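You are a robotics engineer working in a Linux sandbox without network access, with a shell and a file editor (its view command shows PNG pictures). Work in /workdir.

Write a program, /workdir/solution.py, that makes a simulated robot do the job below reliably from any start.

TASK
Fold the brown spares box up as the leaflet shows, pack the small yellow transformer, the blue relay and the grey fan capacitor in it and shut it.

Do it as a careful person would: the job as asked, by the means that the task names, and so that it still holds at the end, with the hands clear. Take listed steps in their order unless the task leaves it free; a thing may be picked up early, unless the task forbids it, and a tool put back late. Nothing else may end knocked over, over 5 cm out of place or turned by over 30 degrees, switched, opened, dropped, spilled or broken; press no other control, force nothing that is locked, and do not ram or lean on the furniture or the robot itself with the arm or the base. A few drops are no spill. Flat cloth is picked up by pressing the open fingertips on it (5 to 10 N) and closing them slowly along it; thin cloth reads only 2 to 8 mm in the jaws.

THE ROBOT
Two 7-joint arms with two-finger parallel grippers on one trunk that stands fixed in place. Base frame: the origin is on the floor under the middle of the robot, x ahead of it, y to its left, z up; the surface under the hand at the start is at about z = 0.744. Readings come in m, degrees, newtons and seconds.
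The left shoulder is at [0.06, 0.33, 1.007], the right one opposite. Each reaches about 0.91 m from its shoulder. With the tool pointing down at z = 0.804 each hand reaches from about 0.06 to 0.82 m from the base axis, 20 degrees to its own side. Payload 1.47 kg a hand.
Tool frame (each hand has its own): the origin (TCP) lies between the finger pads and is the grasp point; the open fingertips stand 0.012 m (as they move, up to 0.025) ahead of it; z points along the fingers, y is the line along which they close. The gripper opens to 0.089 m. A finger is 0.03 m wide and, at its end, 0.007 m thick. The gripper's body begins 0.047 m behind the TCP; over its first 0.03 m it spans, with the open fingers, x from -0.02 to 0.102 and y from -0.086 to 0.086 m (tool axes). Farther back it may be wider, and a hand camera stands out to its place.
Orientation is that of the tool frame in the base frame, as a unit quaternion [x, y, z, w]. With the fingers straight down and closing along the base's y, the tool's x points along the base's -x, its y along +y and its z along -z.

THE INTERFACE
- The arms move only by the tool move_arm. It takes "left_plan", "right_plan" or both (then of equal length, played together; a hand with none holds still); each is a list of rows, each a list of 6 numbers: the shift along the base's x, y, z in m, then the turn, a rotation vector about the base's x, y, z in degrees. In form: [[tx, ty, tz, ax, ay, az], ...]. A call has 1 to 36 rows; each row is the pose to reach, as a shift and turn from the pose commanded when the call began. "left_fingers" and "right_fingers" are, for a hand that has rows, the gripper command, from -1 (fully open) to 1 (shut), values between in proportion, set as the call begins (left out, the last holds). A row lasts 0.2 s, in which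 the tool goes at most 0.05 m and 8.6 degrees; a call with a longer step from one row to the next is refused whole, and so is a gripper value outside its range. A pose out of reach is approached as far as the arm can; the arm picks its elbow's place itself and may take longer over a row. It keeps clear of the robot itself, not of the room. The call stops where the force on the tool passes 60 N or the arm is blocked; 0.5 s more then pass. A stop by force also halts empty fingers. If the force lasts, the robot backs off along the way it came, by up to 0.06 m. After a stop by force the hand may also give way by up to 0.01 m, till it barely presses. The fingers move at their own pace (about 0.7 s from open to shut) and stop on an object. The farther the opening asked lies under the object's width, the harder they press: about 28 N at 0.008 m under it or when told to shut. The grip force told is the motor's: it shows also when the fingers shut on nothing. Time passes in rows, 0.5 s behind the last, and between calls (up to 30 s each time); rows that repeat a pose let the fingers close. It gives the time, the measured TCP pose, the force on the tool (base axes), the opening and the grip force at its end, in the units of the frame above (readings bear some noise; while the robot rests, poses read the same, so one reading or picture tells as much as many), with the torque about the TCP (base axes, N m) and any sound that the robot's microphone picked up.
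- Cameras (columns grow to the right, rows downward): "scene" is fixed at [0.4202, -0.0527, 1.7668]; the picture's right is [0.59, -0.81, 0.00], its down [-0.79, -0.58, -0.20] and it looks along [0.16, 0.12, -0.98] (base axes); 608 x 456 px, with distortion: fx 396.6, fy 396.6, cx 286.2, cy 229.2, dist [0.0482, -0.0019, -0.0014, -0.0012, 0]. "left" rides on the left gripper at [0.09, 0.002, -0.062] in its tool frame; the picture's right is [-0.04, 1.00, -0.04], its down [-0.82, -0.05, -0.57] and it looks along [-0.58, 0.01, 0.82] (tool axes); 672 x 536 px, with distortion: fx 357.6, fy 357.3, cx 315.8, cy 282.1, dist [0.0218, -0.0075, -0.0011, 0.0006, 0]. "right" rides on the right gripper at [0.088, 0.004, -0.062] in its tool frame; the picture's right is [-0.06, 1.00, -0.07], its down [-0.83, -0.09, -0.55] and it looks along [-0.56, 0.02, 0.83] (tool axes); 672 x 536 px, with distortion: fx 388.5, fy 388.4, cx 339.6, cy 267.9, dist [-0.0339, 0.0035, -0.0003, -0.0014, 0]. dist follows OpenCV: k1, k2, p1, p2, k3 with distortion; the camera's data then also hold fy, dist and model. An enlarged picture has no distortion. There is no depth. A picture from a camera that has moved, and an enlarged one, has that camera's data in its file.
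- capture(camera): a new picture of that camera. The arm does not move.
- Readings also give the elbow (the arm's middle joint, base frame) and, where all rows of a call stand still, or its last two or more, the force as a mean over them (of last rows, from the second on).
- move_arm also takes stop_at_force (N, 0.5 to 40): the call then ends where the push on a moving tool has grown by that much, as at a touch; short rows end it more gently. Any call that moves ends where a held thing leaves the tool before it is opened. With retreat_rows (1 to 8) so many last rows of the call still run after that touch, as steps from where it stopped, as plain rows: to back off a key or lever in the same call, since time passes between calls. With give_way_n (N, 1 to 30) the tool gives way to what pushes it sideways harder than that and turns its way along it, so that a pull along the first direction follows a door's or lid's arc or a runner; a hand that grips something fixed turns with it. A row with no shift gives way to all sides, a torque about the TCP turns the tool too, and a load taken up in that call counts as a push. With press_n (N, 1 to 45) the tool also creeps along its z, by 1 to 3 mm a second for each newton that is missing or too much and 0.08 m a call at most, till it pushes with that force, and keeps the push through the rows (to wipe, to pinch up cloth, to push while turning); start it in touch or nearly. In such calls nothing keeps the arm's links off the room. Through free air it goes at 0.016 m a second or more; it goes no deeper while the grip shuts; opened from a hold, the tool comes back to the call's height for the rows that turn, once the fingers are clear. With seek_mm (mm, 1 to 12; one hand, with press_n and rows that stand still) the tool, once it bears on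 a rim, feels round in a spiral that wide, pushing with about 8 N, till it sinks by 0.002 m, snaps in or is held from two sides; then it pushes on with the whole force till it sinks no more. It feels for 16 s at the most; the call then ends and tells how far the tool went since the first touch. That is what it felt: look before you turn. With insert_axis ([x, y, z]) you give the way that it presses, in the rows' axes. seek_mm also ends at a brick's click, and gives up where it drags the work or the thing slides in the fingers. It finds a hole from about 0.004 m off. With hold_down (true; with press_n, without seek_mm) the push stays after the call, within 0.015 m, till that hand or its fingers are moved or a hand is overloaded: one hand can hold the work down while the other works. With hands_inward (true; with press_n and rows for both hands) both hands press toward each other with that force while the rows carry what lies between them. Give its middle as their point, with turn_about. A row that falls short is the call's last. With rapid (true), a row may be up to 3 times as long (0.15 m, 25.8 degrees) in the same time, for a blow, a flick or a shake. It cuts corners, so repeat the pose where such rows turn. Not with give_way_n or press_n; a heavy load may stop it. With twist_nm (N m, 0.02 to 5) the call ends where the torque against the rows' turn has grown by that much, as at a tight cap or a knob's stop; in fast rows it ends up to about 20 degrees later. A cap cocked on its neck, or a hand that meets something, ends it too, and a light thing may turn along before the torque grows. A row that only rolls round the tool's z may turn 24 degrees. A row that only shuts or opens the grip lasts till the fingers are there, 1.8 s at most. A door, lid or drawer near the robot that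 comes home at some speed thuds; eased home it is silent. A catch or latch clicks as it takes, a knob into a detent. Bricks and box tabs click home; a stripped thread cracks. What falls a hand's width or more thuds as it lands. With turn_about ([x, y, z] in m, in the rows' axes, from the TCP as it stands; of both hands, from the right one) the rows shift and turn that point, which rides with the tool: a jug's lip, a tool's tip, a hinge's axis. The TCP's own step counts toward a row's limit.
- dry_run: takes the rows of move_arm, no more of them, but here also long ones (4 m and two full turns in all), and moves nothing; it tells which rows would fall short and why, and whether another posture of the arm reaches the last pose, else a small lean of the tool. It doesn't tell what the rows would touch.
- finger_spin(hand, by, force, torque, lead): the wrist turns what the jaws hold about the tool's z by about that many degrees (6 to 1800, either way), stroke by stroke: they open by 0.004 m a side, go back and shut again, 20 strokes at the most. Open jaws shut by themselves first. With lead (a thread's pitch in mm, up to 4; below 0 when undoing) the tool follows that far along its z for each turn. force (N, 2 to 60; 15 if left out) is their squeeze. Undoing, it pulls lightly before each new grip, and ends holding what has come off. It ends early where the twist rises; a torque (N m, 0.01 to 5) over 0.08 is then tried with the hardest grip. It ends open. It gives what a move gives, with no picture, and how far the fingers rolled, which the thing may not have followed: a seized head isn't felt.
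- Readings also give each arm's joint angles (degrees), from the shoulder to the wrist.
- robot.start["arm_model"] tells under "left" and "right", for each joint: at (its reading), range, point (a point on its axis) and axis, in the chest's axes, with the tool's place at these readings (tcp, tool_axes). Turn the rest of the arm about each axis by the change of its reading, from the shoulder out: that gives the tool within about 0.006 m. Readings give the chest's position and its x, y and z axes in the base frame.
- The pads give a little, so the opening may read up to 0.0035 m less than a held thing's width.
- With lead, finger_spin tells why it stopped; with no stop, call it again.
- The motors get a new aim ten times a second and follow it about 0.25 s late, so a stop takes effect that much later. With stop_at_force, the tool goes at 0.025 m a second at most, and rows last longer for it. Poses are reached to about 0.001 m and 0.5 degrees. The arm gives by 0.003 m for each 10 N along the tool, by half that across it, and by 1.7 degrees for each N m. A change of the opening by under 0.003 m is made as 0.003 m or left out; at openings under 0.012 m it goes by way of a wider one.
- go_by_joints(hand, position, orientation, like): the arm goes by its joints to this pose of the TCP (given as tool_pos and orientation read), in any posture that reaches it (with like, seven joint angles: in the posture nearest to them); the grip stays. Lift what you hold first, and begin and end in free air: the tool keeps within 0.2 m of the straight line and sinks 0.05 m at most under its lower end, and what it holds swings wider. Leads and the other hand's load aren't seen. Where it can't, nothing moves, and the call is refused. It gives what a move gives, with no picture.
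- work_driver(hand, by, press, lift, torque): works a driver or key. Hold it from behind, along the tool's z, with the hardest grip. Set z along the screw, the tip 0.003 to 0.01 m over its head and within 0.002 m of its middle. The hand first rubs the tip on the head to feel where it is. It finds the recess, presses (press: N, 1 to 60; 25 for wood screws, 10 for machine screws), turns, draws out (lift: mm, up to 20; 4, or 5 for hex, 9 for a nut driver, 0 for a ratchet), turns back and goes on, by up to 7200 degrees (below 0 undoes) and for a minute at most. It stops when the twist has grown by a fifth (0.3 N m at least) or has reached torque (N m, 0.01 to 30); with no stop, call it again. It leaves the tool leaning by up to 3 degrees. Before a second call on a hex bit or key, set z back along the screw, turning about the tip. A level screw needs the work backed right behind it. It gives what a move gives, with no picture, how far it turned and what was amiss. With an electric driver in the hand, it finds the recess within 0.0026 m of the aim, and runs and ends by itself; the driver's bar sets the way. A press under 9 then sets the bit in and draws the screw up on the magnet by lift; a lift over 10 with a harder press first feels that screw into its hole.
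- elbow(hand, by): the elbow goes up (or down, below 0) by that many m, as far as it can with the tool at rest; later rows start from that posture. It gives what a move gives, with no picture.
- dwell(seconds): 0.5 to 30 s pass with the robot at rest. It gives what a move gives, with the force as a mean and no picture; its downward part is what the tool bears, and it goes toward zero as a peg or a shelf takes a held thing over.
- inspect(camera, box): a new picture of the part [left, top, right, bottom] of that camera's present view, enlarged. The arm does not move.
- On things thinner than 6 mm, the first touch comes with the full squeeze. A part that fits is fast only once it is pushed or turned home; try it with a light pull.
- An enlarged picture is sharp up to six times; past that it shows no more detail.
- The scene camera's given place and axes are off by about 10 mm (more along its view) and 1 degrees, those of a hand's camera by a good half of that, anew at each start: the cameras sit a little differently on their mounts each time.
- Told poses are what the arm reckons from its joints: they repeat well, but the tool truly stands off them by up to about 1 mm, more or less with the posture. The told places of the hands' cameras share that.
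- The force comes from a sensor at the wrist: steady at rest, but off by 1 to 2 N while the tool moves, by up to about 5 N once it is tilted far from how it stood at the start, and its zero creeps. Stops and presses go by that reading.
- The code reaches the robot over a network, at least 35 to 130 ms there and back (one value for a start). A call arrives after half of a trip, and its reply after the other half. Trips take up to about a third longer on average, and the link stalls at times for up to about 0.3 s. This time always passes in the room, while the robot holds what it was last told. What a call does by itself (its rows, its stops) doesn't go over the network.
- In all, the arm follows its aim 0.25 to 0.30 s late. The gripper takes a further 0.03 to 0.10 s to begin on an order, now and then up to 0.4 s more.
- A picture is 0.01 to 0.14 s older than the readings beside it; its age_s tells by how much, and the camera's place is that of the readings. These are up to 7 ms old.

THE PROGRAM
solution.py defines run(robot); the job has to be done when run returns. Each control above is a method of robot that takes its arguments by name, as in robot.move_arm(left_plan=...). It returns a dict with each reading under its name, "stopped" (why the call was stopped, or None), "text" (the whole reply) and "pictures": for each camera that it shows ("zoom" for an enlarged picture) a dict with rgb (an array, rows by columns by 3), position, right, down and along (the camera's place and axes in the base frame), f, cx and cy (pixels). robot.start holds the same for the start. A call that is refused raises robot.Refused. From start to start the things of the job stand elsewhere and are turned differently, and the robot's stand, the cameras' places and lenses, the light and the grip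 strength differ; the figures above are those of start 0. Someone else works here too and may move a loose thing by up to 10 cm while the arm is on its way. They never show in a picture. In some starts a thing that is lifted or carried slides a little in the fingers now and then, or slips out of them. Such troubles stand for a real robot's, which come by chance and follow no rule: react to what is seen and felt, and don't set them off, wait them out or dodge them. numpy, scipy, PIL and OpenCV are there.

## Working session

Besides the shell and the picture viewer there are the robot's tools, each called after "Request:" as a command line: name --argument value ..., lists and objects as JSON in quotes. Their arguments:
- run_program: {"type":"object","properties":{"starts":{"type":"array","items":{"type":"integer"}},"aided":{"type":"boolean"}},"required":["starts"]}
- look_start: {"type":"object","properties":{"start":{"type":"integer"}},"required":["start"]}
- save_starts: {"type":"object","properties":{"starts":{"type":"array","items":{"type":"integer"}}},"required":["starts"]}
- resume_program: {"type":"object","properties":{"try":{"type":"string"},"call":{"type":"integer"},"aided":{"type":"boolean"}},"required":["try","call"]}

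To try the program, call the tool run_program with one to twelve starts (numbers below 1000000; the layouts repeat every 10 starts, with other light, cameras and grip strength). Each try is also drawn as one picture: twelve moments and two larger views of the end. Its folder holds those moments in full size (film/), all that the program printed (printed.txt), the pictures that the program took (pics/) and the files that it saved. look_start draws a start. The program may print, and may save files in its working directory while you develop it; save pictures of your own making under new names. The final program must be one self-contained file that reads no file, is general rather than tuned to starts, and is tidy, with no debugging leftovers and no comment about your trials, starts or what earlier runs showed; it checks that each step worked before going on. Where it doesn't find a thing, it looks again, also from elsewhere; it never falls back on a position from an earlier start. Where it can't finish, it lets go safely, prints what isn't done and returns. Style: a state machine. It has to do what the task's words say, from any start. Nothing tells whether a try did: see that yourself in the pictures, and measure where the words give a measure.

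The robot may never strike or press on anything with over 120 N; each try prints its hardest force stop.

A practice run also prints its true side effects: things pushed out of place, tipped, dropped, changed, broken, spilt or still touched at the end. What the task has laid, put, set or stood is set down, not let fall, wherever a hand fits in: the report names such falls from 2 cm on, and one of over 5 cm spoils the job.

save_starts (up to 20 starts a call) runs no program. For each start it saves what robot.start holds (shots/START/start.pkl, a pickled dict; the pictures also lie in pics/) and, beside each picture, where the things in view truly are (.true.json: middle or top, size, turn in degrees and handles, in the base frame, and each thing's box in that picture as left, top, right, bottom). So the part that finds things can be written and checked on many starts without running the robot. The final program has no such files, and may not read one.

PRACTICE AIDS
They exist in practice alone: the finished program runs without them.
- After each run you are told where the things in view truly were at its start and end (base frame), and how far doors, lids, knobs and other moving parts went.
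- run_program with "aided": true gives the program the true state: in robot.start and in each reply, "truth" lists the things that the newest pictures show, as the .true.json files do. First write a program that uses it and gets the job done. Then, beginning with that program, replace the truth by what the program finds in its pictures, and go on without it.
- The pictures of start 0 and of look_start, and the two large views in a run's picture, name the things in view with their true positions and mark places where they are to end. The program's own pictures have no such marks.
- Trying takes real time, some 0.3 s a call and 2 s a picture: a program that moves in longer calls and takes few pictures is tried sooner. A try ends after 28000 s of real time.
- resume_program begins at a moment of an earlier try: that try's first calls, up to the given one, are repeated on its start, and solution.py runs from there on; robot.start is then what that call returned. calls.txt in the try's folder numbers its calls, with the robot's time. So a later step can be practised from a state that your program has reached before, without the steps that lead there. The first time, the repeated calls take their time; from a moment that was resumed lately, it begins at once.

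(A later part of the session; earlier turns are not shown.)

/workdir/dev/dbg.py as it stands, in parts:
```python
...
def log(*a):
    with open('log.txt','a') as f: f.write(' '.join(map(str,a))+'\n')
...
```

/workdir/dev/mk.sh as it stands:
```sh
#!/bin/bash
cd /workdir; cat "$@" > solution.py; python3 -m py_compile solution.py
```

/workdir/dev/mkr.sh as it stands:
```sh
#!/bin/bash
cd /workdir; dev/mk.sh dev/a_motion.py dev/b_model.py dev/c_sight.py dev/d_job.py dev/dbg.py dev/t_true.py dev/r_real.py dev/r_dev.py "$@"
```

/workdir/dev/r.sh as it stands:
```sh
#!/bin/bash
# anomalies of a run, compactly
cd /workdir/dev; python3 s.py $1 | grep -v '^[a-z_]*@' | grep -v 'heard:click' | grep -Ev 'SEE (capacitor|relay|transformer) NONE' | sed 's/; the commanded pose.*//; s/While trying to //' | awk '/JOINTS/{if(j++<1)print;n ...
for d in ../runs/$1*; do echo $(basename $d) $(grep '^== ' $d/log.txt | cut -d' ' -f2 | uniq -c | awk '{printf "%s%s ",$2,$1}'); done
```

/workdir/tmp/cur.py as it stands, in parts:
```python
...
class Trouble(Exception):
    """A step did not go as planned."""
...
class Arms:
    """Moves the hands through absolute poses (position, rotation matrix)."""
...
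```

```bash
cd /workdir && dev/r.sh 076 | grep -v "SEE track" | uniq | head -40; for r in 076_start1954 076_start7387; do echo "#### $r"; n=$(grep -n "== shut" runs/$r/log.txt | head -1 | cut -d: -f1); sed -n "$((n)),\$p" runs/$r/log.txt | grep -v capt | cut -c1-170; done
```

```text
##### 076_start1954 518 1048.1 s capture
    PRINT fold the lid's wings in: INJ grip_card in fold_wing
    PRINT fold the lid's flap in: INJ grip_card in fold_flap
END  
##### 076_start7387 545 1148.0 s capture
    SEE transformer (537 65 122) size 40 35 20 err -6.9 -4.1 -2 !!
    PRINT fold the lid's wings in: INJ grip_card in fold_wing
    PRINT fold the lid's flap in: INJ grip_card in fold_flap
END  
076_start1954 survey1 clear4 sides5 ears3 front_wall2 roll5 back_wall2 wings4 flap3 pack4 shut2 END1
076_start7387 survey1 clear4 sides5 ears3 front_wall2 roll5 back_wall2 wings4 flap3 pack4 shut2 END1
#### 076_start1954
== shut at call 498
499 moveLR t1002
SEE track v2 (571 10 -0.4) err -0.7 0.9 -0.4 agr 0.79 
502 moveR t1006 Fl(1.1,-0.3,1.0) Fr(-0.3,1.9,-0.9)
503 moveL t1010 Fr(-0.2,2.1,-1.1)
504 moveL t1016 LBE90 BW90 LID62 box(571,4,748)y-1t0 Fl(1.9,1.1,2.4) Fr(-0.2,2.2,-0.9)
505 moveR t1017 RBE90 Fl(1.5,0.2,2.2) Fr(-0.3,2.4,-1.4)
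506 moveR t1020 Fl(0.9,0.2,2.2)
507 moveR t1021 LID63 NEAR9:knuckle1/knuckle-1
508 moveL t1024 LID62 box(571,-2,748)y-1t0 Fl(1.7,2.2,0.8)
509 moveR t1026 BW89 LID68 FL86 box(571,-3,748)y-1t0 Fl(0.9,4.2,1.2) Fr(-1.0,-4.6,2.3)
510 moveR t1029 LID79 FL107 Fl(1.0,3.8,1.4) Fr(0.0,-3.3,2.0) Gr46.8/4N
511 moveR t1031 BW88 LID84 FL93 box(571,-6,748)y-1t0 Fl(0.9,0.8,1.4) STOP row 3 (right hand): the held thing left the tool; the commanded pose 
512 moveR t1032 LID92 FL87
513 dwel t1036
514 moveR t1041 LBE89 BW87 LID93 Fl(0.7,1.0,1.3) Fr(-0.3,2.2,-1.0)
515 moveL t1046 Fr(-0.2,2.2,-0.9)
== shut at call 515
516 moveLR t1048 Fl(1.3,0.6,0.9)
SEE track v2 (570 -5 -1.0) err -1.1 0.5 -0.0 agr 0.77 BW=89/87 LID=91/93 FL=100/87 
== END
#### 076_start7387
== shut at call 525
526 moveLR t1100
SEE track v2 (544 17 0.5) err 1.5 0.5 0.5 agr 0.81 
529 moveR t1104
530 moveL t1107
531 moveL t1114 BW91 LID65 LW100 Fl(-0.8,1.9,0.8) Fr(-1.1,0.7,0.9)
532 moveR t1116
533 moveR t1118 BW90
534 moveR t1120 NEAR9:knuckle1/knuckle-1
535 moveL t1122 LBE95 RBE95 BW91 LID62 box(544,9,750)y0t0 Fl(-0.6,6.2,2.2)
536 moveR t1124 LBE93 RBE93 LID67 FL79 Fl(0.0,6.0,1.8) Fr(-1.9,-5.6,3.5) Gr46.2/3N
537 moveR t1128 LBE92 RBE92 LID78 FL104 Fl(-0.4,6.0,2.0) Fr(0.4,-4.5,2.7) Gr46.9/2N
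538 moveR t1129 BW90 LID80 FL96 Fl(0.0,1.6,0.5) STOP row 2 (right hand): the held thing left the tool; the commanded pose 
539 moveR t1131 LID91 FL90 Fl(-0.4,2.3,0.3) Fr(-1.0,-1.4,2.7)
540 dwel t1135 Fl(-0.2,2.2,-0.0) Fr(0.2,-1.0,1.8)
541 moveR t1140 Fl(0.1,2.0,0.0)
542 moveL t1146 LID93 FL87 Fr(-0.9,0.2,1.7)
== shut at call 542
543 moveLR t1148 LBE90 BW88
SEE track v2 (544 9 0.2) err 0.3 0.3 0.2 agr 0.90 BW=88/88 LID=92/93 FL=101/87 
== END
```

```bash
cd /workdir && cat > tmp/inj.py <<'E'

import sys as _sys
MAXTROUBLE=6
_seen=set()
def _once(key):
    if key in _seen: return False
    _seen.add(key); return True
_go=Arms.go
_mode=[]
def _go2(self,*a,**k):
    fr=_sys._getframe(1)
    if not _mode: _mode.append(int(self.robot.start['left_tool_pos'][0]*1e4)%2); log('MODE',_mode)
    if fr.f_code.co_name=='shut_lid' and 'more' in fr.f_locals and _once('shut'): raise Trouble('INJ shut')
    return _go(self,*a,**k)
Arms.go=_go2
E
dev/mkr.sh tmp/inj.py
```

```text
(no output)
```

Request:
run_program --starts '[3,1954]' --aided true

```text
start 3: the program ran to its end; ended at 1121 s after 538 calls; force stops 0; side effects: none; picture: runs/077_start3/film.png
truly, at the start (base frame, m): brown spares box middle [0.619, 0.263, 0.736], turned -31.0 degrees; small yellow transformer middle [0.651, -0.126, 0.746], turned 137.0 degrees; brown spares box inside top [0.619, 0.264, 0.738], turned -31.0 degrees; blue relay middle [0.805, -0.038, 0.746], turned 37.0 degrees; grey fan capacitor middle [0.724, -0.069, 0.745], turned -47.0 degrees; brown spares box left front ear middle [0.471, 0.233, 0.736], turned to -0.0 degrees (shut 90.0, open 0.0); brown spares box inner wall middle [0.538, 0.13, 0.736], turned to 0.0 degrees (shut 90.0, open 0.0); brown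 spares box wall top middle [0.552, 0.153, 0.736], turned to -0.0 degrees (shut 90.0, open 0.0); brown spares box front wall middle [0.566, 0.177, 0.736], turned to -0.0 degrees (shut 90.0, open 0.0); brown spares box left side middle [0.524, 0.32, 0.736], turned to -0.0 degrees (shut 90.0, open 0.0); brown spares box right front ear middle [0.66, 0.118, 0.736], turned to -0.0 degrees (shut 90.0, open 0.0); brown spares box left back ear middle [0.576, 0.406, 0.736], turned to 0.0 degrees (shut 90.0, open 0.0); brown spares box right side middle [0.713, 0.206, 0.736], turned to 0.0 degrees (shut 90.0, open 0.0); brown spares box back wall middle [0.671, 0.349, 0.736], turned to -0.0 degrees (shut 90.0, open 0.0); brown spares box right back ear middle [0.765, 0.291, 0.736], turned to 0.0 degrees (shut 90.0, open 0.0)
truly, at the end (base frame, m): brown spares box middle [0.603, 0.011, 0.736], turned 0.0 degrees; brown spares box inside top [0.603, 0.013, 0.738], turned 0.0 degrees; brown spares box wall top middle [0.602, -0.062, 0.785], turned to 84.7 degrees (shut 90.0, open 0.0); brown spares box lid flap middle [0.602, -0.054, 0.764], turned to 86.6 degrees (shut 90.0, open 0.0); brown spares box front wall middle [0.602, -0.065, 0.761], turned to 89.4 degrees (shut 90.0, open 0.0); brown spares box inner wall middle [0.602, -0.058, 0.761], turned to 94.4 degrees (shut 90.0, open 0.0); brown spares box lid middle [0.603, 0.018, 0.784], turned to 93.1 degrees (shut 90.0, open 0.0); brown spares box left lid wing middle [0.523, 0.016, 0.766], turned to 95.2 degrees (shut 90.0, open 0.0); brown spares box left side middle [0.516, 0.012, 0.761], turned to 90.0 degrees (shut 90.0, open 0.0); brown spares box back wall middle [0.603, 0.089, 0.761], turned to 87.4 degrees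 (shut 90.0, open 0.0); brown spares box right lid wing middle [0.683, 0.015, 0.766], turned to 95.5 degrees (shut 90.0, open 0.0); brown spares box right side middle [0.689, 0.011, 0.761], turned to 91.4 degrees (shut 90.0, open 0.0)
truly, parts that move: brown spares box left front ear turns from 90 (shut) to 0 (open) degrees: -0 at the start, -72.6 to 153.1 on the way, 89.6 at the end; brown spares box inner wall turns from 90 (shut) to 0 (open) degrees: 0 at the start, -0.1 to 109.1 on the way, 94.4 at the end; brown spares box wall top turns from 90 (shut) to 0 (open) degrees: -0 at the start, -0.3 to 98.5 on the way, 84.7 at the end; brown spares box front wall turns from 90 (shut) to 0 (open) degrees: -0 at the start, -1.8 to 90.7 on the way, 89.4 at the end; brown spares box left side turns from 90 (shut) to 0 (open) degrees: -0 at the start, -0 to 159.4 on the way, 90 at the end; brown spares box right front ear turns from 90 (shut) to 0 (open) degrees: -0 at the start, -72.4 to 155 on the way, 89.6 at the end; brown spares box left back ear turns from 90 (shut) to 0 (open) degrees: 0 at the start, -73.7 to 157.5 on the way, 89.4 at the end; brown spares box right side turns from 90 (shut) to 0 (open) degrees: 0 at the start, 0 to 159.3 on the way, 91.4 at the end

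start 1954: the program ran to its end; ended at 1027 s after 476 calls; force stops 0; side effects: none; picture: runs/077_start1954/film.png
truly, at the start (base frame, m): brown spares box middle [0.596, 0.092, 0.748], turned -48.0 degrees; small yellow transformer middle [0.779, -0.122, 0.757], turned -68.0 degrees; brown spares box inside top [0.597, 0.093, 0.749], turned -48.0 degrees; blue relay middle [0.617, -0.178, 0.757], turned 161.0 degrees; grey fan capacitor middle [0.707, -0.16, 0.756], turned -54.0 degrees; brown spares box left front ear middle [0.446, 0.106, 0.748], turned to -0.0 degrees (shut 90.0, open 0.0); brown spares box inner wall middle [0.48, -0.011, 0.748], turned to -0.0 degrees (shut 90.0, open 0.0); brown spares box wall top middle [0.5, 0.006, 0.748], turned to -0.0 degrees (shut 90.0, open 0.0); brown spares box right front ear middle [0.593, -0.059, 0.748], turned to -0.0 degrees (shut 90.0, open 0.0); brown spares box left side middle [0.522, 0.174, 0.748], turned to 0.0 degrees (shut 90.0, open 0.0); brown spares box front wall middle [0.521, 0.025, 0.748], turned to -0.0 degrees (shut 90.0, open 0.0); brown spares box left back ear middle [0.597, 0.241, 0.748], turned to 0.0 degrees (shut 90.0, open 0.0); brown spares box right side middle [0.669, 0.009, 0.748], turned to 0.0 degrees (shut 90.0, open 0.0)
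truly, at the end (base frame, m): brown spares box middle [0.57, -0.009, 0.748], turned -2.0 degrees; brown spares box inside top [0.57, -0.007, 0.749], turned -2.0 degrees; brown spares box wall top middle [0.567, -0.082, 0.796], turned to 82.9 degrees (shut 90.0, open 0.0); brown spares box lid flap middle [0.567, -0.074, 0.775], turned to 86.8 degrees (shut 90.0, open 0.0); brown spares box front wall middle [0.567, -0.085, 0.772], turned to 89.4 degrees (shut 90.0, open 0.0); brown spares box inner wall middle [0.567, -0.078, 0.773], turned to 96.2 degrees (shut 90.0, open 0.0); brown spares box lid middle [0.57, -0.002, 0.795], turned to 92.9 degrees (shut 90.0, open 0.0); brown spares box left lid wing middle [0.49, -0.002, 0.777], turned to 95.8 degrees (shut 90.0, open 0.0); brown spares box left side middle [0.483, -0.006, 0.772], turned to 90.0 degrees (shut 90.0, open 0.0); brown spares box back wall middle [0.572, 0.069, 0.772], turned to 87.4 degrees (shut 90.0, open 0.0); brown spares box right lid wing middle [0.65, -0.007, 0.777], turned to 94.2 degrees (shut 90.0, open 0.0); brown spares box right side middle [0.655, -0.011, 0.772], turned to 91.2 degrees (shut 90.0, open 0.0)
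truly, parts that move: brown spares box left front ear turns from 90 (shut) to 0 (open) degrees: -0 at the start, -72.8 to 152.6 on the way, 89.6 at the end; brown spares box inner wall turns from 90 (shut) to 0 (open) degrees: -0 at the start, -0 to 109 on the way, 96.2 at the end; brown spares box wall top turns from 90 (shut) to 0 (open) degrees: -0 at the start, -0 to 98 on the way, 82.9 at the end; brown spares box right front ear turns from 90 (shut) to 0 (open) degrees: -0 at the start, -71.3 to 154.5 on the way, 89.6 at the end; brown spares box left side turns from 90 (shut) to 0 (open) degrees: 0 at the start, 0 to 159.3 on the way, 90 at the end; brown spares box front wall turns from 90 (shut) to 0 (open) degrees: -0 at the start, -1.6 to 90.6 on the way, 89.4 at the end; brown spares box left back ear turns from 90 (shut) to 0 (open) degrees: 0 at the start, -73.2 to 155.9 on the way, 89.4 at the end; brown spares box right side turns from 90 (shut) to 0 (open) degrees: 0 at the start, 0 to 158.9 on the way, 91.2 at the end
```

```bash
cd /workdir; ls runs | tail -4; dev/r.sh 077 | grep -v "SEE track" | uniq | head -20; for r in 077_start1954 077_start3; do echo "#### $r"; n=$(grep -n "INJ shut" runs/$r/log.txt | head -1 | cut -d: -f1); sed -n "$((n-2)),\$p" runs/$r/log.txt | grep -v capt | cut -c1-150; done
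```

```text
076_start1954
076_start7387
077_start1954
077_start3
##### 077_start1954 476 1026.9 s capture
    MODE [1]
    PRINT shut the lid: INJ shut
END  
##### 077_start3 538 1120.5 s capture
    MODE [1]
    PRINT set the parts aside: stopped in row 23 (right hand): the held thing left the tool
    PRINT set the parts aside: the fingers did not close on the part
    PRINT shut the lid: INJ shut
END  
077_start1954 survey1 clear4 sides5 ears3 front_wall2 roll5 back_wall2 wings2 flap2 pack4 shut3 END1
077_start3 survey1 clear6 sides5 ears3 front_wall2 roll5 back_wall2 wings2 flap2 pack4 shut3 END1
#### 077_start1954
450 moveL t964 FL58 Fl(1.3,0.7,1.5)
451 moveR t967 BW89 LID69 FL89 Fl(1.1,2.1,1.3) Fr(0.6,-2.5,0.9)
PRINT While trying to shut the lid: INJ shut
452 moveR t968 BW90 LID68 FL65 Fl(1.1,0.7,1.2)
453 moveR t970 BW82 LID43 FL56 box(570,3,748)y0t0
454 moveR t971 BW75 LID40 box(569,-3,748)y-1t0 Fl(1.0,0.7,0.9)
455 go_b t972 BW74 box(569,-4,748)y-1t0 Fl(0.8,1.2,2.1)
456 moveL t974 BW49 LID37
457 moveL t976
== shut at call 457
458 moveLR t977 Fl(1.0,-0.4,1.2)
SEE track v2 (570 -4 -1.3) err 1.3 0.2 -0.3 agr 0.73 BW=51/49 LID=38/37 FL=35/56 LW=101/96 RW=96/95 !!
461 moveR t987 box(569,-2,748)y-1t0 Fr(-0.2,2.1,-1.2)
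462 moveL t990 Fr(-0.2,2.2,-1.3)
463 moveL t996 BW89 LID62 Fl(1.5,0.7,1.5) Fr(-0.4,2.2,-1.1)
464 moveR t997 BW90 LID61 Fl(1.3,-0.2,1.7) Fr(-0.3,2.4,-1.1)
465 moveR t999 Fl(1.7,-0.1,1.6)
466 moveR t1001 LID62 NEAR6:knuckle1/knuckle-1
467 moveL t1004 LID61 box(569,-3,748)y-1t0 Fl(0.9,1.1,1.4)
468 moveR t1006 BW89 LID68 FL89 box(569,-4,748)y-1t0 Fl(0.4,2.6,1.3) Fr(0.0,-3.0,0.7)
469 moveR t1008 BW88 LID81 FL100 Fl(0.9,3.0,1.5) Fr(0.4,-2.7,0.3)
470 moveR t1010 LBE89 RBE90 FW89 BW87 LID93 FL87 RW94 box(570,-9,748)y-2t0
471 dwel t1015
472 moveR t1019 Fr(-0.3,2.2,-1.1)
473 moveL t1025 Fr(-0.4,2.1,-1.1)
== shut at call 473
474 moveLR t1027 Fl(1.3,0.1,1.0)
SEE track v2 (568 -8 -2.1) err -1.5 0.9 -0.1 agr 0.80 BW=89/87 LID=91/93 FL=100/87 
== END
#### 077_start3
513 moveL t1057 FL56
514 moveR t1060 BW89 LID70 FL84 Fl(0.5,2.4,1.8) Fr(-0.2,-2.6,1.3)
PRINT While trying to shut the lid: INJ shut
515 moveR t1062 BW90 LID69 FL61 Fl(0.7,1.1,1.4)
516 moveR t1063 LID42 FL56 box(602,13,736)y0t0 Fl(0.2,1.4,1.1)
517 moveR t1064 Fl(0.1,1.5,1.6)
518 moveL t1066 BW49 LID38 FL55 box(602,12,736)y0t0
519 moveL t1068
== shut at call 519
520 moveLR t1070
SEE track v2 (604 12 -0.1) err 1.7 0.5 -0.1 agr 0.78 BW=46/49 LID=43/38 FL=60/55 LW=96/95 RW=95/96 !!
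523 moveR t1080 box(602,13,736)y0t0
524 moveL t1083
525 moveL t1087 BW89 LID63
526 moveR t1089 LID62 Fl(0.9,0.2,1.3)
527 moveR t1091 BW90 Fl(0.5,-0.3,1.6)
528 moveR t1093 BW87 LID66 FL57 NEAR10:knuckle1/knuckle-1
529 moveL t1096 BW89 LID63 FL60 Fl(0.1,1.9,1.3) Fr(-0.1,-1.3,0.9)
530 moveR t1098 BW88 LID68 FL87 Fl(0.6,3.7,1.7) Fr(-2.6,-4.3,2.6)
531 moveR t1101 BW87 LID81 FL97 Fl(0.2,4.2,2.0) Fr(-1.5,-5.1,1.1)
532 moveR t1102 BW89 LID91 FL89 box(603,11,736)y0t0
533 dwel t1107 LID92 FL88
534 moveR t1112 BW88 Fl(-0.1,1.0,1.3)
535 moveL t1117 LID93 FL87
== shut at call 535
536 moveLR t1120 LBE89 BW87
SEE track v2 (604 11 -0.2) err 1.0 0.4 -0.2 agr 0.86 BW=88/87 LID=93/93 FL=99/87 
== END
```

```bash
cd /workdir && dev/mk.sh dev/a_motion.py dev/b_model.py dev/c_sight.py dev/d_job.py && cp solution.py tmp/final_v3.py && wc -l solution.py && grep -nE "INJ|truth|open\(|pickle|log\(" solution.py; python3 -m pyflakes solution.py 2>&1 | head
```

```text
1465 solution.py
346:        colour = np.log(rgb / np.median(rgb) + 0.1) @ self.CONTRASTS  # light, warm, green
python3.13: No module named pyflakes
```

Request:
run_program --starts '[11230,22341,33452,44563,55674,66785,77896,88907,99018,10129]'

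```text
start 11230: the program ran to its end; ended at 1077 s after 533 calls; force stops 0; side effects: none; picture: runs/078_start11230/film.png
truly, at the start (base frame, m): brown spares box middle [0.628, 0.159, 0.745], turned 2.0 degrees; small yellow transformer middle [0.524, -0.102, 0.754], turned -86.0 degrees; brown spares box inside top [0.628, 0.161, 0.747], turned 2.0 degrees; blue relay middle [0.61, -0.086, 0.755], turned 155.0 degrees; grey fan capacitor middle [0.753, -0.02, 0.753], turned 65.0 degrees; brown spares box left side middle [0.517, 0.155, 0.745], turned to 0.0 degrees (shut 90.0, open 0.0); brown spares box left back ear middle [0.514, 0.255, 0.745], turned to 0.0 degrees (shut 90.0, open 0.0); brown spares box left front ear middle [0.521, 0.053, 0.745], turned to -0.0 degrees (shut 90.0, open 0.0); brown spares box inner wall middle [0.633, 0.004, 0.745], turned to 0.0 degrees (shut 90.0, open 0.0); brown spares box left lid wing middle [0.521, 0.354, 0.745], turned to 0.0 degrees (shut 90.0, open 0.0); brown spares box wall top middle [0.632, 0.031, 0.745], turned to -0.0 degrees (shut 90.0, open 0.0); brown spares box back wall middle [0.624, 0.26, 0.745], turned to -0.0 degrees (shut 90.0, open 0.0); brown spares box front wall middle [0.631, 0.058, 0.745], turned to -0.0 degrees (shut 90.0, open 0.0); brown spares box lid middle [0.621, 0.355, 0.745], turned to 0.0 degrees (shut 90.0, open 0.0); brown spares box right side middle [0.738, 0.163, 0.745], turned to 0.0 degrees (shut 90.0, open 0.0); brown spares box right front ear middle [0.742, 0.06, 0.745], turned to -0.0 degrees (shut 90.0, open 0.0)
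truly, at the end (base frame, m): brown spares box middle [0.562, 0.002, 0.745], turned 0.0 degrees; brown spares box inside top [0.562, 0.004, 0.747], turned 0.0 degrees; brown spares box wall top middle [0.562, -0.071, 0.793], turned to 86.0 degrees (shut 90.0, open 0.0); brown spares box lid flap middle [0.562, -0.063, 0.772], turned to 86.6 degrees (shut 90.0, open 0.0); brown spares box front wall middle [0.562, -0.075, 0.769], turned to 89.4 degrees (shut 90.0, open 0.0); brown spares box inner wall middle [0.562, -0.068, 0.77], turned to 93.1 degrees (shut 90.0, open 0.0); brown spares box lid middle [0.562, 0.009, 0.793], turned to 93.1 degrees (shut 90.0, open 0.0); brown spares box left lid wing middle [0.482, 0.006, 0.774], turned to 96.6 degrees (shut 90.0, open 0.0); brown spares box left side middle [0.475, 0.002, 0.769], turned to 90.0 degrees (shut 90.0, open 0.0); brown spares box back wall middle [0.562, 0.08, 0.769], turned to 87.4 degrees (shut 90.0, open 0.0); brown spares box right lid wing middle [0.642, 0.006, 0.774], turned to 94.7 degrees (shut 90.0, open 0.0); brown spares box right side middle [0.648, 0.002, 0.769], turned to 90.9 degrees (shut 90.0, open 0.0); leaflet middle [0.939, 0.272, 0.876], turned -73.0 degrees
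truly, parts that move: brown spares box left side turns from 90 (shut) to 0 (open) degrees: 0 at the start, 0 to 159.5 on the way, 90 at the end; brown spares box left back ear turns from 90 (shut) to 0 (open) degrees: 0 at the start, -74 to 154.7 on the way, 89.4 at the end; brown spares box left front ear turns from 90 (shut) to 0 (open) degrees: -0 at the start, -73.2 to 152.8 on the way, 89.6 at the end; brown spares box inner wall turns from 90 (shut) to 0 (open) degrees: 0 at the start, 0 to 109.5 on the way, 93.1 at the end; brown spares box left lid wing turns from 90 (shut) to 0 (open) degrees: 0 at the start, -0.3 to 166.7 on the way, 96.6 at the end; brown spares box wall top turns from 90 (shut) to 0 (open) degrees: -0 at the start, -0.1 to 98 on the way, 86 at the end; brown spares box back wall turns from 90 (shut) to 0 (open) degrees: -0 at the start, -1.1 to 90.5 on the way, 87.4 at the end; brown spares box front wall turns from 90 (shut) to 0 (open) degrees: -0 at the start, -1.4 to 90.6 on the way, 89.4 at the end
While trying to set the parts aside: the fingers did not close on the part
While trying to set the parts aside: stopped in row 11 (right hand): the held thing left the tool; the commanded pose is now the measured one
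While trying to set the parts aside: stopped in row 11 (right hand): the held thing left the tool; the commanded pose is now the measured one

start 22341: the program ran to its end; ended at 961 s after 493 calls; force stops 0; side effects: none; picture: runs/078_start22341/film.png
truly, at the start (base frame, m): brown spares box middle [0.599, 0.141, 0.751], turned 17.0 degrees; small yellow transformer middle [0.513, -0.128, 0.762], turned -59.0 degrees; brown spares box inside top [0.598, 0.143, 0.752], turned 17.0 degrees; blue relay middle [0.691, -0.077, 0.76], turned -148.0 degrees; grey fan capacitor middle [0.635, -0.163, 0.76], turned 164.0 degrees; brown spares box left back ear middle [0.464, 0.204, 0.751], turned to 0.0 degrees (shut 90.0, open 0.0); brown spares box left side middle [0.493, 0.109, 0.751], turned to 0.0 degrees (shut 90.0, open 0.0); brown spares box left lid wing middle [0.445, 0.302, 0.751], turned to 0.0 degrees (shut 90.0, open 0.0); brown spares box back wall middle [0.569, 0.237, 0.751], turned to -0.0 degrees (shut 90.0, open 0.0); brown spares box lid middle [0.541, 0.329, 0.751], turned to -0.0 degrees (shut 90.0, open 0.0); brown spares box left front ear middle [0.523, 0.011, 0.751], turned to -0.0 degrees (shut 90.0, open 0.0); brown spares box lid flap middle [0.515, 0.416, 0.751], turned to 0.0 degrees (shut 90.0, open 0.0); brown spares box front wall middle [0.629, 0.045, 0.751], turned to -0.0 degrees (shut 90.0, open 0.0); brown spares box right back ear middle [0.675, 0.269, 0.751], turned to 0.0 degrees (shut 90.0, open 0.0); brown spares box wall top middle [0.637, 0.019, 0.751], turned to -0.0 degrees (shut 90.0, open 0.0); brown spares box right lid wing middle [0.636, 0.361, 0.751], turned to 0.0 degrees (shut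 90.0, open 0.0)
truly, at the end (base frame, m): brown spares box middle [0.562, -0.009, 0.751], turned -2.0 degrees; brown spares box inside top [0.562, -0.007, 0.752], turned -2.0 degrees; brown spares box wall top middle [0.56, -0.082, 0.799], turned to 83.6 degrees (shut 90.0, open 0.0); brown spares box lid flap middle [0.56, -0.074, 0.778], turned to 86.7 degrees (shut 90.0, open 0.0); brown spares box front wall middle [0.56, -0.085, 0.775], turned to 89.4 degrees (shut 90.0, open 0.0); brown spares box inner wall middle [0.56, -0.078, 0.776], turned to 95.5 degrees (shut 90.0, open 0.0); brown spares box lid middle [0.562, -0.002, 0.798], turned to 93.0 degrees (shut 90.0, open 0.0); brown spares box left lid wing middle [0.482, -0.002, 0.78], turned to 95.1 degrees (shut 90.0, open 0.0); brown spares box left side middle [0.476, -0.006, 0.775], turned to 90.0 degrees (shut 90.0, open 0.0); brown spares box back wall middle [0.564, 0.069, 0.775], turned to 87.4 degrees (shut 90.0, open 0.0); brown spares box right lid wing middle [0.642, -0.007, 0.78], turned to 95.2 degrees (shut 90.0, open 0.0); brown spares box right side middle [0.648, -0.011, 0.775], turned to 90.6 degrees (shut 90.0, open 0.0)
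truly, parts that move: brown spares box left back ear turns from 90 (shut) to 0 (open) degrees: 0 at the start, -73.3 to 159.4 on the way, 89.4 at the end; brown spares box left side turns from 90 (shut) to 0 (open) degrees: 0 at the start, 0 to 159.3 on the way, 90 at the end; brown spares box left lid wing turns from 90 (shut) to 0 (open) degrees: 0 at the start, 0 to 164.3 on the way, 95.1 at the end; brown spares box back wall turns from 90 (shut) to 0 (open) degrees: -0 at the start, -1.1 to 90.6 on the way, 87.4 at the end; brown spares box lid turns from 90 (shut) to 0 (open) degrees: -0 at the start, -0.2 to 93 on the way, 93 at the end; brown spares box left front ear turns from 90 (shut) to 0 (open) degrees: -0 at the start, -72.4 to 154.7 on the way, 89.6 at the end; brown spares box lid flap turns from 90 (shut) to 0 (open) degrees: 0 at the start, -1.2 to 99.7 on the way, 86.7 at the end; brown spares box front wall turns from 90 (shut) to 0 (open) degrees: -0 at the start, -1.5 to 90.6 on the way, 89.4 at the end

start 33452: the program ran to its end; ended at 984 s after 492 calls; force stops 0; side effects: none; picture: runs/078_start33452/film.png
truly, at the start (base frame, m): brown spares box middle [0.628, 0.176, 0.737], turned -23.0 degrees; small yellow transformer middle [0.787, 0.007, 0.747], turned 86.0 degrees; brown spares box inside top [0.629, 0.178, 0.738], turned -23.0 degrees; blue relay middle [0.537, -0.033, 0.746], turned -90.0 degrees; grey fan capacitor middle [0.654, -0.077, 0.745], turned 99.0 degrees; brown spares box left front ear middle [0.486, 0.125, 0.737], turned to -0.0 degrees (shut 90.0, open 0.0); brown spares box left side middle [0.526, 0.22, 0.737], turned to 0.0 degrees (shut 90.0, open 0.0); brown spares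 box front wall middle [0.589, 0.083, 0.737], turned to -0.0 degrees (shut 90.0, open 0.0); brown spares box left back ear middle [0.566, 0.312, 0.737], turned to 0.0 degrees (shut 90.0, open 0.0); brown spares box wall top middle [0.578, 0.058, 0.737], turned to -0.0 degrees (shut 90.0, open 0.0); brown spares box inner wall middle [0.567, 0.033, 0.737], turned to 0.0 degrees (shut 90.0, open 0.0); brown spares box right front ear middle [0.69, 0.038, 0.737], turned to -0.0 degrees (shut 90.0, open 0.0); brown spares box back wall middle [0.668, 0.269, 0.737], turned to -0.0 degrees (shut 90.0, open 0.0); brown spares box left lid wing middle [0.614, 0.399, 0.737], turned to 0.0 degrees (shut 90.0, open 0.0); brown spares box right side middle [0.73, 0.133, 0.737], turned to 0.0 degrees (shut 90.0, open 0.0); beige wash basket middle [0.977, -0.224, 0.766], turned 9.0 degrees
truly, at the end (base frame, m): brown spares box middle [0.55, 0.019, 0.737], turned 0.0 degrees; brown spares box inside top [0.55, 0.02, 0.738], turned 0.0 degrees; brown spares box wall top middle [0.55, -0.055, 0.785], turned to 82.8 degrees (shut 90.0, open 0.0); brown spares box lid flap middle [0.55, -0.046, 0.765], turned to 87.0 degrees (shut 90.0, open 0.0); brown spares box front wall middle [0.55, -0.058, 0.761], turned to 89.4 degrees (shut 90.0, open 0.0); brown spares box inner wall middle [0.55, -0.051, 0.762], turned to 96.3 degrees (shut 90.0, open 0.0); brown spares box lid middle [0.55, 0.026, 0.785], turned to 92.6 degrees (shut 90.0, open 0.0); brown spares box left lid wing middle [0.47, 0.023, 0.766], turned to 96.1 degrees (shut 90.0, open 0.0); brown spares box left side middle [0.464, 0.019, 0.761], turned to 90.1 degrees (shut 90.0, open 0.0); brown spares box back wall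 middle [0.551, 0.096, 0.761], turned to 87.4 degrees (shut 90.0, open 0.0); brown spares box right lid wing middle [0.631, 0.023, 0.766], turned to 95.4 degrees (shut 90.0, open 0.0); brown spares box right side middle [0.636, 0.019, 0.761], turned to 91.5 degrees (shut 90.0, open 0.0)
truly, parts that move: brown spares box left front ear turns from 90 (shut) to 0 (open) degrees: -0 at the start, -74.8 to 152.7 on the way, 89.6 at the end; brown spares box left side turns from 90 (shut) to 0 (open) degrees: 0 at the start, 0 to 159.9 on the way, 90.1 at the end; brown spares box front wall turns from 90 (shut) to 0 (open) degrees: -0 at the start, -1.8 to 90.5 on the way, 89.4 at the end; brown spares box left back ear turns from 90 (shut) to 0 (open) degrees: 0 at the start, -75.5 to 157 on the way, 89.4 at the end; brown spares box wall top turns from 90 (shut) to 0 (open) degrees: -0 at the start, -0.4 to 98.5 on the way, 82.8 at the end; brown spares box inner wall turns from 90 (shut) to 0 (open) degrees: 0 at the start, 0 to 109.1 on the way, 96.3 at the end; brown spares box right front ear turns from 90 (shut) to 0 (open) degrees: -0 at the start, -71.1 to 153.1 on the way, 89.6 at the end; brown spares box back wall turns from 90 (shut) to 0 (open) degrees: -0 at the start, -1.1 to 90.6 on the way, 87.4 at the end

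start 44563: the program ran to its end; ended at 985 s after 468 calls; force stops 0; side effects: none; picture: runs/078_start44563/film.png
truly, at the start (base frame, m): brown spares box middle [0.619, 0.263, 0.736], turned -31.0 degrees; small yellow transformer middle [0.651, -0.126, 0.746], turned 137.0 degrees; brown spares box inside top [0.619, 0.264, 0.738], turned -31.0 degrees; blue relay middle [0.805, -0.038, 0.746], turned 37.0 degrees; grey fan capacitor middle [0.724, -0.069, 0.745], turned -47.0 degrees; brown spares box left front ear middle [0.471, 0.233, 0.736], turned to -0.0 degrees (shut 90.0, open 0.0); brown spares box left side middle [0.524, 0.32, 0.736], turned to -0.0 degrees (shut 90.0, open 0.0); brown spares box front wall middle [0.566, 0.177, 0.736], turned to -0.0 degrees (shut 90.0, open 0.0); brown spares box wall top middle [0.552, 0.153, 0.736], turned to -0.0 degrees (shut 90.0, open 0.0); brown spares box inner wall middle [0.538, 0.13, 0.736], turned to 0.0 degrees (shut 90.0, open 0.0); brown spares box left back ear middle [0.576, 0.406, 0.736], turned to 0.0 degrees (shut 90.0, open 0.0); brown spares box back wall middle [0.671, 0.349, 0.736], turned to -0.0 degrees (shut 90.0, open 0.0); brown spares box right front ear middle [0.66, 0.118, 0.736], turned to -0.0 degrees (shut 90.0, open 0.0); brown spares box right side middle [0.713, 0.206, 0.736], turned to 0.0 degrees (shut 90.0, open 0.0); brown spares box left lid wing middle [0.636, 0.485, 0.736], turned to 0.0 degrees (shut 90.0, open 0.0); brown spares box right back ear middle [0.765, 0.291, 0.736], turned to 0.0 degrees (shut 90.0, open 0.0)
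truly, at the end (base frame, m): brown spares box middle [0.602, 0.013, 0.736], turned 0.0 degrees; brown spares box inside top [0.602, 0.015, 0.738], turned 0.0 degrees; brown spares box wall top middle [0.602, -0.061, 0.785], turned to 84.9 degrees (shut 90.0, open 0.0); brown spares box front wall middle [0.602, -0.064, 0.761], turned to 89.4 degrees (shut 90.0, open 0.0); brown spares box lid flap middle [0.602, -0.052, 0.763], turned to 86.2 degrees (shut 90.0, open 0.0); brown spares box inner wall middle [0.602, -0.057, 0.761], turned to 94.2 degrees (shut 90.0, open 0.0); brown spares box lid middle [0.602, 0.02, 0.783], turned to 93.5 degrees (shut 90.0, open 0.0); brown spares box left lid wing middle [0.521, 0.017, 0.765], turned to 95.3 degrees (shut 90.0, open 0.0); brown spares box left side middle [0.515, 0.013, 0.761], turned to 90.2 degrees (shut 90.0, open 0.0); brown spares box back wall middle [0.602, 0.091, 0.761], turned to 87.4 degrees (shut 90.0, open 0.0); brown spares box right lid wing middle [0.682, 0.017, 0.765], turned to 94.4 degrees (shut 90.0, open 0.0); brown spares box right side middle [0.687, 0.013, 0.761], turned to 91.5 degrees (shut 90.0, open 0.0)
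truly, parts that move: brown spares box left front ear turns from 90 (shut) to 0 (open) degrees: -0 at the start, -72.6 to 153.8 on the way, 89.6 at the end; brown spares box left side turns from 90 (shut) to 0 (open) degrees: -0 at the start, -0 to 159.3 on the way, 90.2 at the end; brown spares box front wall turns from 90 (shut) to 0 (open) degrees: -0 at the start, -1.5 to 90.7 on the way, 89.4 at the end; brown spares box wall top turns from 90 (shut) to 0 (open) degrees: -0 at the start, -0.2 to 97.7 on the way, 84.9 at the end; brown spares box inner wall turns from 90 (shut) to 0 (open) degrees: 0 at the start, -0.1 to 108.7 on the way, 94.2 at the end; brown spares box left back ear turns from 90 (shut) to 0 (open) degrees: 0 at the start, -73.4 to 157.3 on the way, 89.4 at the end; brown spares box back wall turns from 90 (shut) to 0 (open) degrees: -0 at the start, -1.1 to 90.6 on the way, 87.4 at the end; brown spares box right front ear turns from 90 (shut) to 0 (open) degrees: -0 at the start, -73 to 160 on the way, 89.6 at the end

start 55674: the program ran to its end; ended at 1023 s after 484 calls; force stops 0; side effects: none; picture: runs/078_start55674/film.png
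truly, at the start (base frame, m): brown spares box middle [0.596, 0.092, 0.748], turned -48.0 degrees; small yellow transformer middle [0.779, -0.122, 0.757], turned -68.0 degrees; brown spares box inside top [0.597, 0.093, 0.749], turned -48.0 degrees; blue relay middle [0.617, -0.178, 0.757], turned 161.0 degrees; grey fan capacitor middle [0.707, -0.16, 0.756], turned -54.0 degrees; brown spares box right front ear middle [0.593, -0.059, 0.748], turned to -0.0 degrees (shut 90.0, open 0.0); brown spares box inner wall middle [0.48, -0.011, 0.748], turned to -0.0 degrees (shut 90.0, open 0.0); brown spares box left front ear middle [0.446, 0.106, 0.748], turned to -0.0 degrees (shut 90.0, open 0.0); brown spares box wall top middle [0.5, 0.006, 0.748], turned to -0.0 degrees (shut 90.0, open 0.0); brown spares box left side middle [0.522, 0.174, 0.748], turned to 0.0 degrees (shut 90.0, open 0.0); brown spares box front wall middle [0.521, 0.025, 0.748], turned to -0.0 degrees (shut 90.0, open 0.0); brown spares box left back ear middle [0.597, 0.241, 0.748], turned to 0.0 degrees (shut 90.0, open 0.0); brown spares box right side middle [0.669, 0.009, 0.748], turned to 0.0 degrees (shut 90.0, open 0.0); brown spares box back wall middle [0.671, 0.159, 0.748], turned to -0.0 degrees (shut 90.0, open 0.0); brown spares box left lid wing middle [0.678, 0.299, 0.748], turned to 0.0 degrees (shut 90.0, open 0.0)
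truly, at the end (base frame, m): brown spares box middle [0.571, 0.005, 0.748], turned 0.0 degrees; brown spares box inside top [0.571, 0.006, 0.749], turned 0.0 degrees; brown spares box wall top middle [0.57, -0.069, 0.796], turned to 83.4 degrees (shut 90.0, open 0.0); brown spares box lid flap middle [0.57, -0.061, 0.776], turned to 86.9 degrees (shut 90.0, open 0.0); brown spares box front wall middle [0.57, -0.072, 0.772], turned to 89.4 degrees (shut 90.0, open 0.0); brown spares box inner wall middle [0.57, -0.065, 0.773], turned to 95.7 degrees (shut 90.0, open 0.0); brown spares box lid middle [0.571, 0.012, 0.795], turned to 92.7 degrees (shut 90.0, open 0.0); brown spares box left lid wing middle [0.49, 0.009, 0.777], turned to 95.1 degrees (shut 90.0, open 0.0); brown spares box left side middle [0.484, 0.005, 0.772], turned to 90.0 degrees (shut 90.0, open 0.0); brown spares box back wall middle [0.571, 0.082, 0.772], turned to 87.4 degrees (shut 90.0, open 0.0); brown spares box right lid wing middle [0.651, 0.008, 0.777], turned to 94.6 degrees (shut 90.0, open 0.0); brown spares box right side middle [0.657, 0.004, 0.772], turned to 91.2 degrees (shut 90.0, open 0.0); blue plug middle [0.528, 0.594, 0.752], turned 41.0 degrees
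truly, parts that move: brown spares box right front ear turns from 90 (shut) to 0 (open) degrees: -0 at the start, -70.9 to 153.3 on the way, 89.6 at the end; brown spares box inner wall turns from 90 (shut) to 0 (open) degrees: -0 at the start, -0 to 107.6 on the way, 95.7 at the end; brown spares box left front ear turns from 90 (shut) to 0 (open) degrees: -0 at the start, -72.3 to 155.9 on the way, 89.6 at the end; brown spares box wall top turns from 90 (shut) to 0 (open) degrees: -0 at the start, -0 to 97.8 on the way, 83.4 at the end; brown spares box left side turns from 90 (shut) to 0 (open) degrees: 0 at the start, 0 to 159.2 on the way, 90 at the end; brown spares box front wall turns from 90 (shut) to 0 (open) degrees: -0 at the start, -1.6 to 90.6 on the way, 89.4 at the end; brown spares box left back ear turns from 90 (shut) to 0 (open) degrees: 0 at the start, -72.9 to 159.6 on the way, 89.4 at the end; brown spares box right side turns from 90 (shut) to 0 (open) degrees: 0 at the start, 0 to 158.5 on the way, 91.2 at the end
While trying to set the parts aside: stopped in row 2 (right hand): the held thing left the tool; the commanded pose is now the measured one

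start 66785: the program ran to its end; ended at 985 s after 479 calls; force stops 0; side effects: none; picture: runs/078_start66785/film.png
truly, at the start (base frame, m): brown spares box middle [0.636, 0.211, 0.751], turned 0.0 degrees; small yellow transformer middle [0.638, -0.077, 0.761], turned 160.0 degrees; brown spares box inside top [0.636, 0.213, 0.752], turned 0.0 degrees; blue relay middle [0.732, -0.167, 0.76], turned -8.0 degrees; grey fan capacitor middle [0.728, -0.025, 0.76], turned 74.0 degrees; brown spares box left side middle [0.525, 0.212, 0.751], turned to 0.0 degrees (shut 90.0, open 0.0); brown spares box left back ear middle [0.526, 0.312, 0.751], turned to 0.0 degrees (shut 90.0, open 0.0); brown spares box left front ear middle [0.525, 0.109, 0.751], turned to -0.0 degrees (shut 90.0, open 0.0); brown spares box left lid wing middle [0.537, 0.411, 0.751], turned to 0.0 degrees (shut 90.0, open 0.0); brown spares box back wall middle [0.637, 0.312, 0.751], turned to -0.0 degrees (shut 90.0, open 0.0); brown spares box front wall middle [0.636, 0.11, 0.751], turned to -0.0 degrees (shut 90.0, open 0.0); brown spares box lid middle [0.637, 0.407, 0.751], turned to 0.0 degrees (shut 90.0, open 0.0); brown spares box wall top middle [0.636, 0.083, 0.751], turned to -0.0 degrees (shut 90.0, open 0.0); brown spares box inner wall middle [0.635, 0.056, 0.751], turned to 0.0 degrees (shut 90.0, open 0.0)
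truly, at the end (base frame, m): brown spares box inside top [0.566, -0.009, 0.752], turned -1.0 degrees; brown spares box wall top middle [0.565, -0.084, 0.799], turned to 84.2 degrees (shut 90.0, open 0.0); brown spares box lid flap middle [0.565, -0.076, 0.778], turned to 86.5 degrees (shut 90.0, open 0.0); brown spares box front wall middle [0.565, -0.087, 0.775], turned to 89.4 degrees (shut 90.0, open 0.0); brown spares box inner wall middle [0.565, -0.08, 0.776], turned to 95.0 degrees (shut 90.0, open 0.0); brown spares box lid middle [0.566, -0.003, 0.798], turned to 93.2 degrees (shut 90.0, open 0.0); brown spares box left lid wing middle [0.486, -0.005, 0.78], turned to 97.3 degrees (shut 90.0, open 0.0); brown spares box left side middle [0.479, -0.009, 0.775], turned to 90.0 degrees (shut 90.0, open 0.0); brown spares box back wall middle [0.567, 0.067, 0.775], turned to 87.4 degrees (shut 90.0, open 0.0); brown spares box right lid wing middle [0.646, -0.007, 0.78], turned to 94.7 degrees (shut 90.0, open 0.0); brown spares box right side middle [0.652, -0.011, 0.775], turned to 90.4 degrees (shut 90.0, open 0.0)
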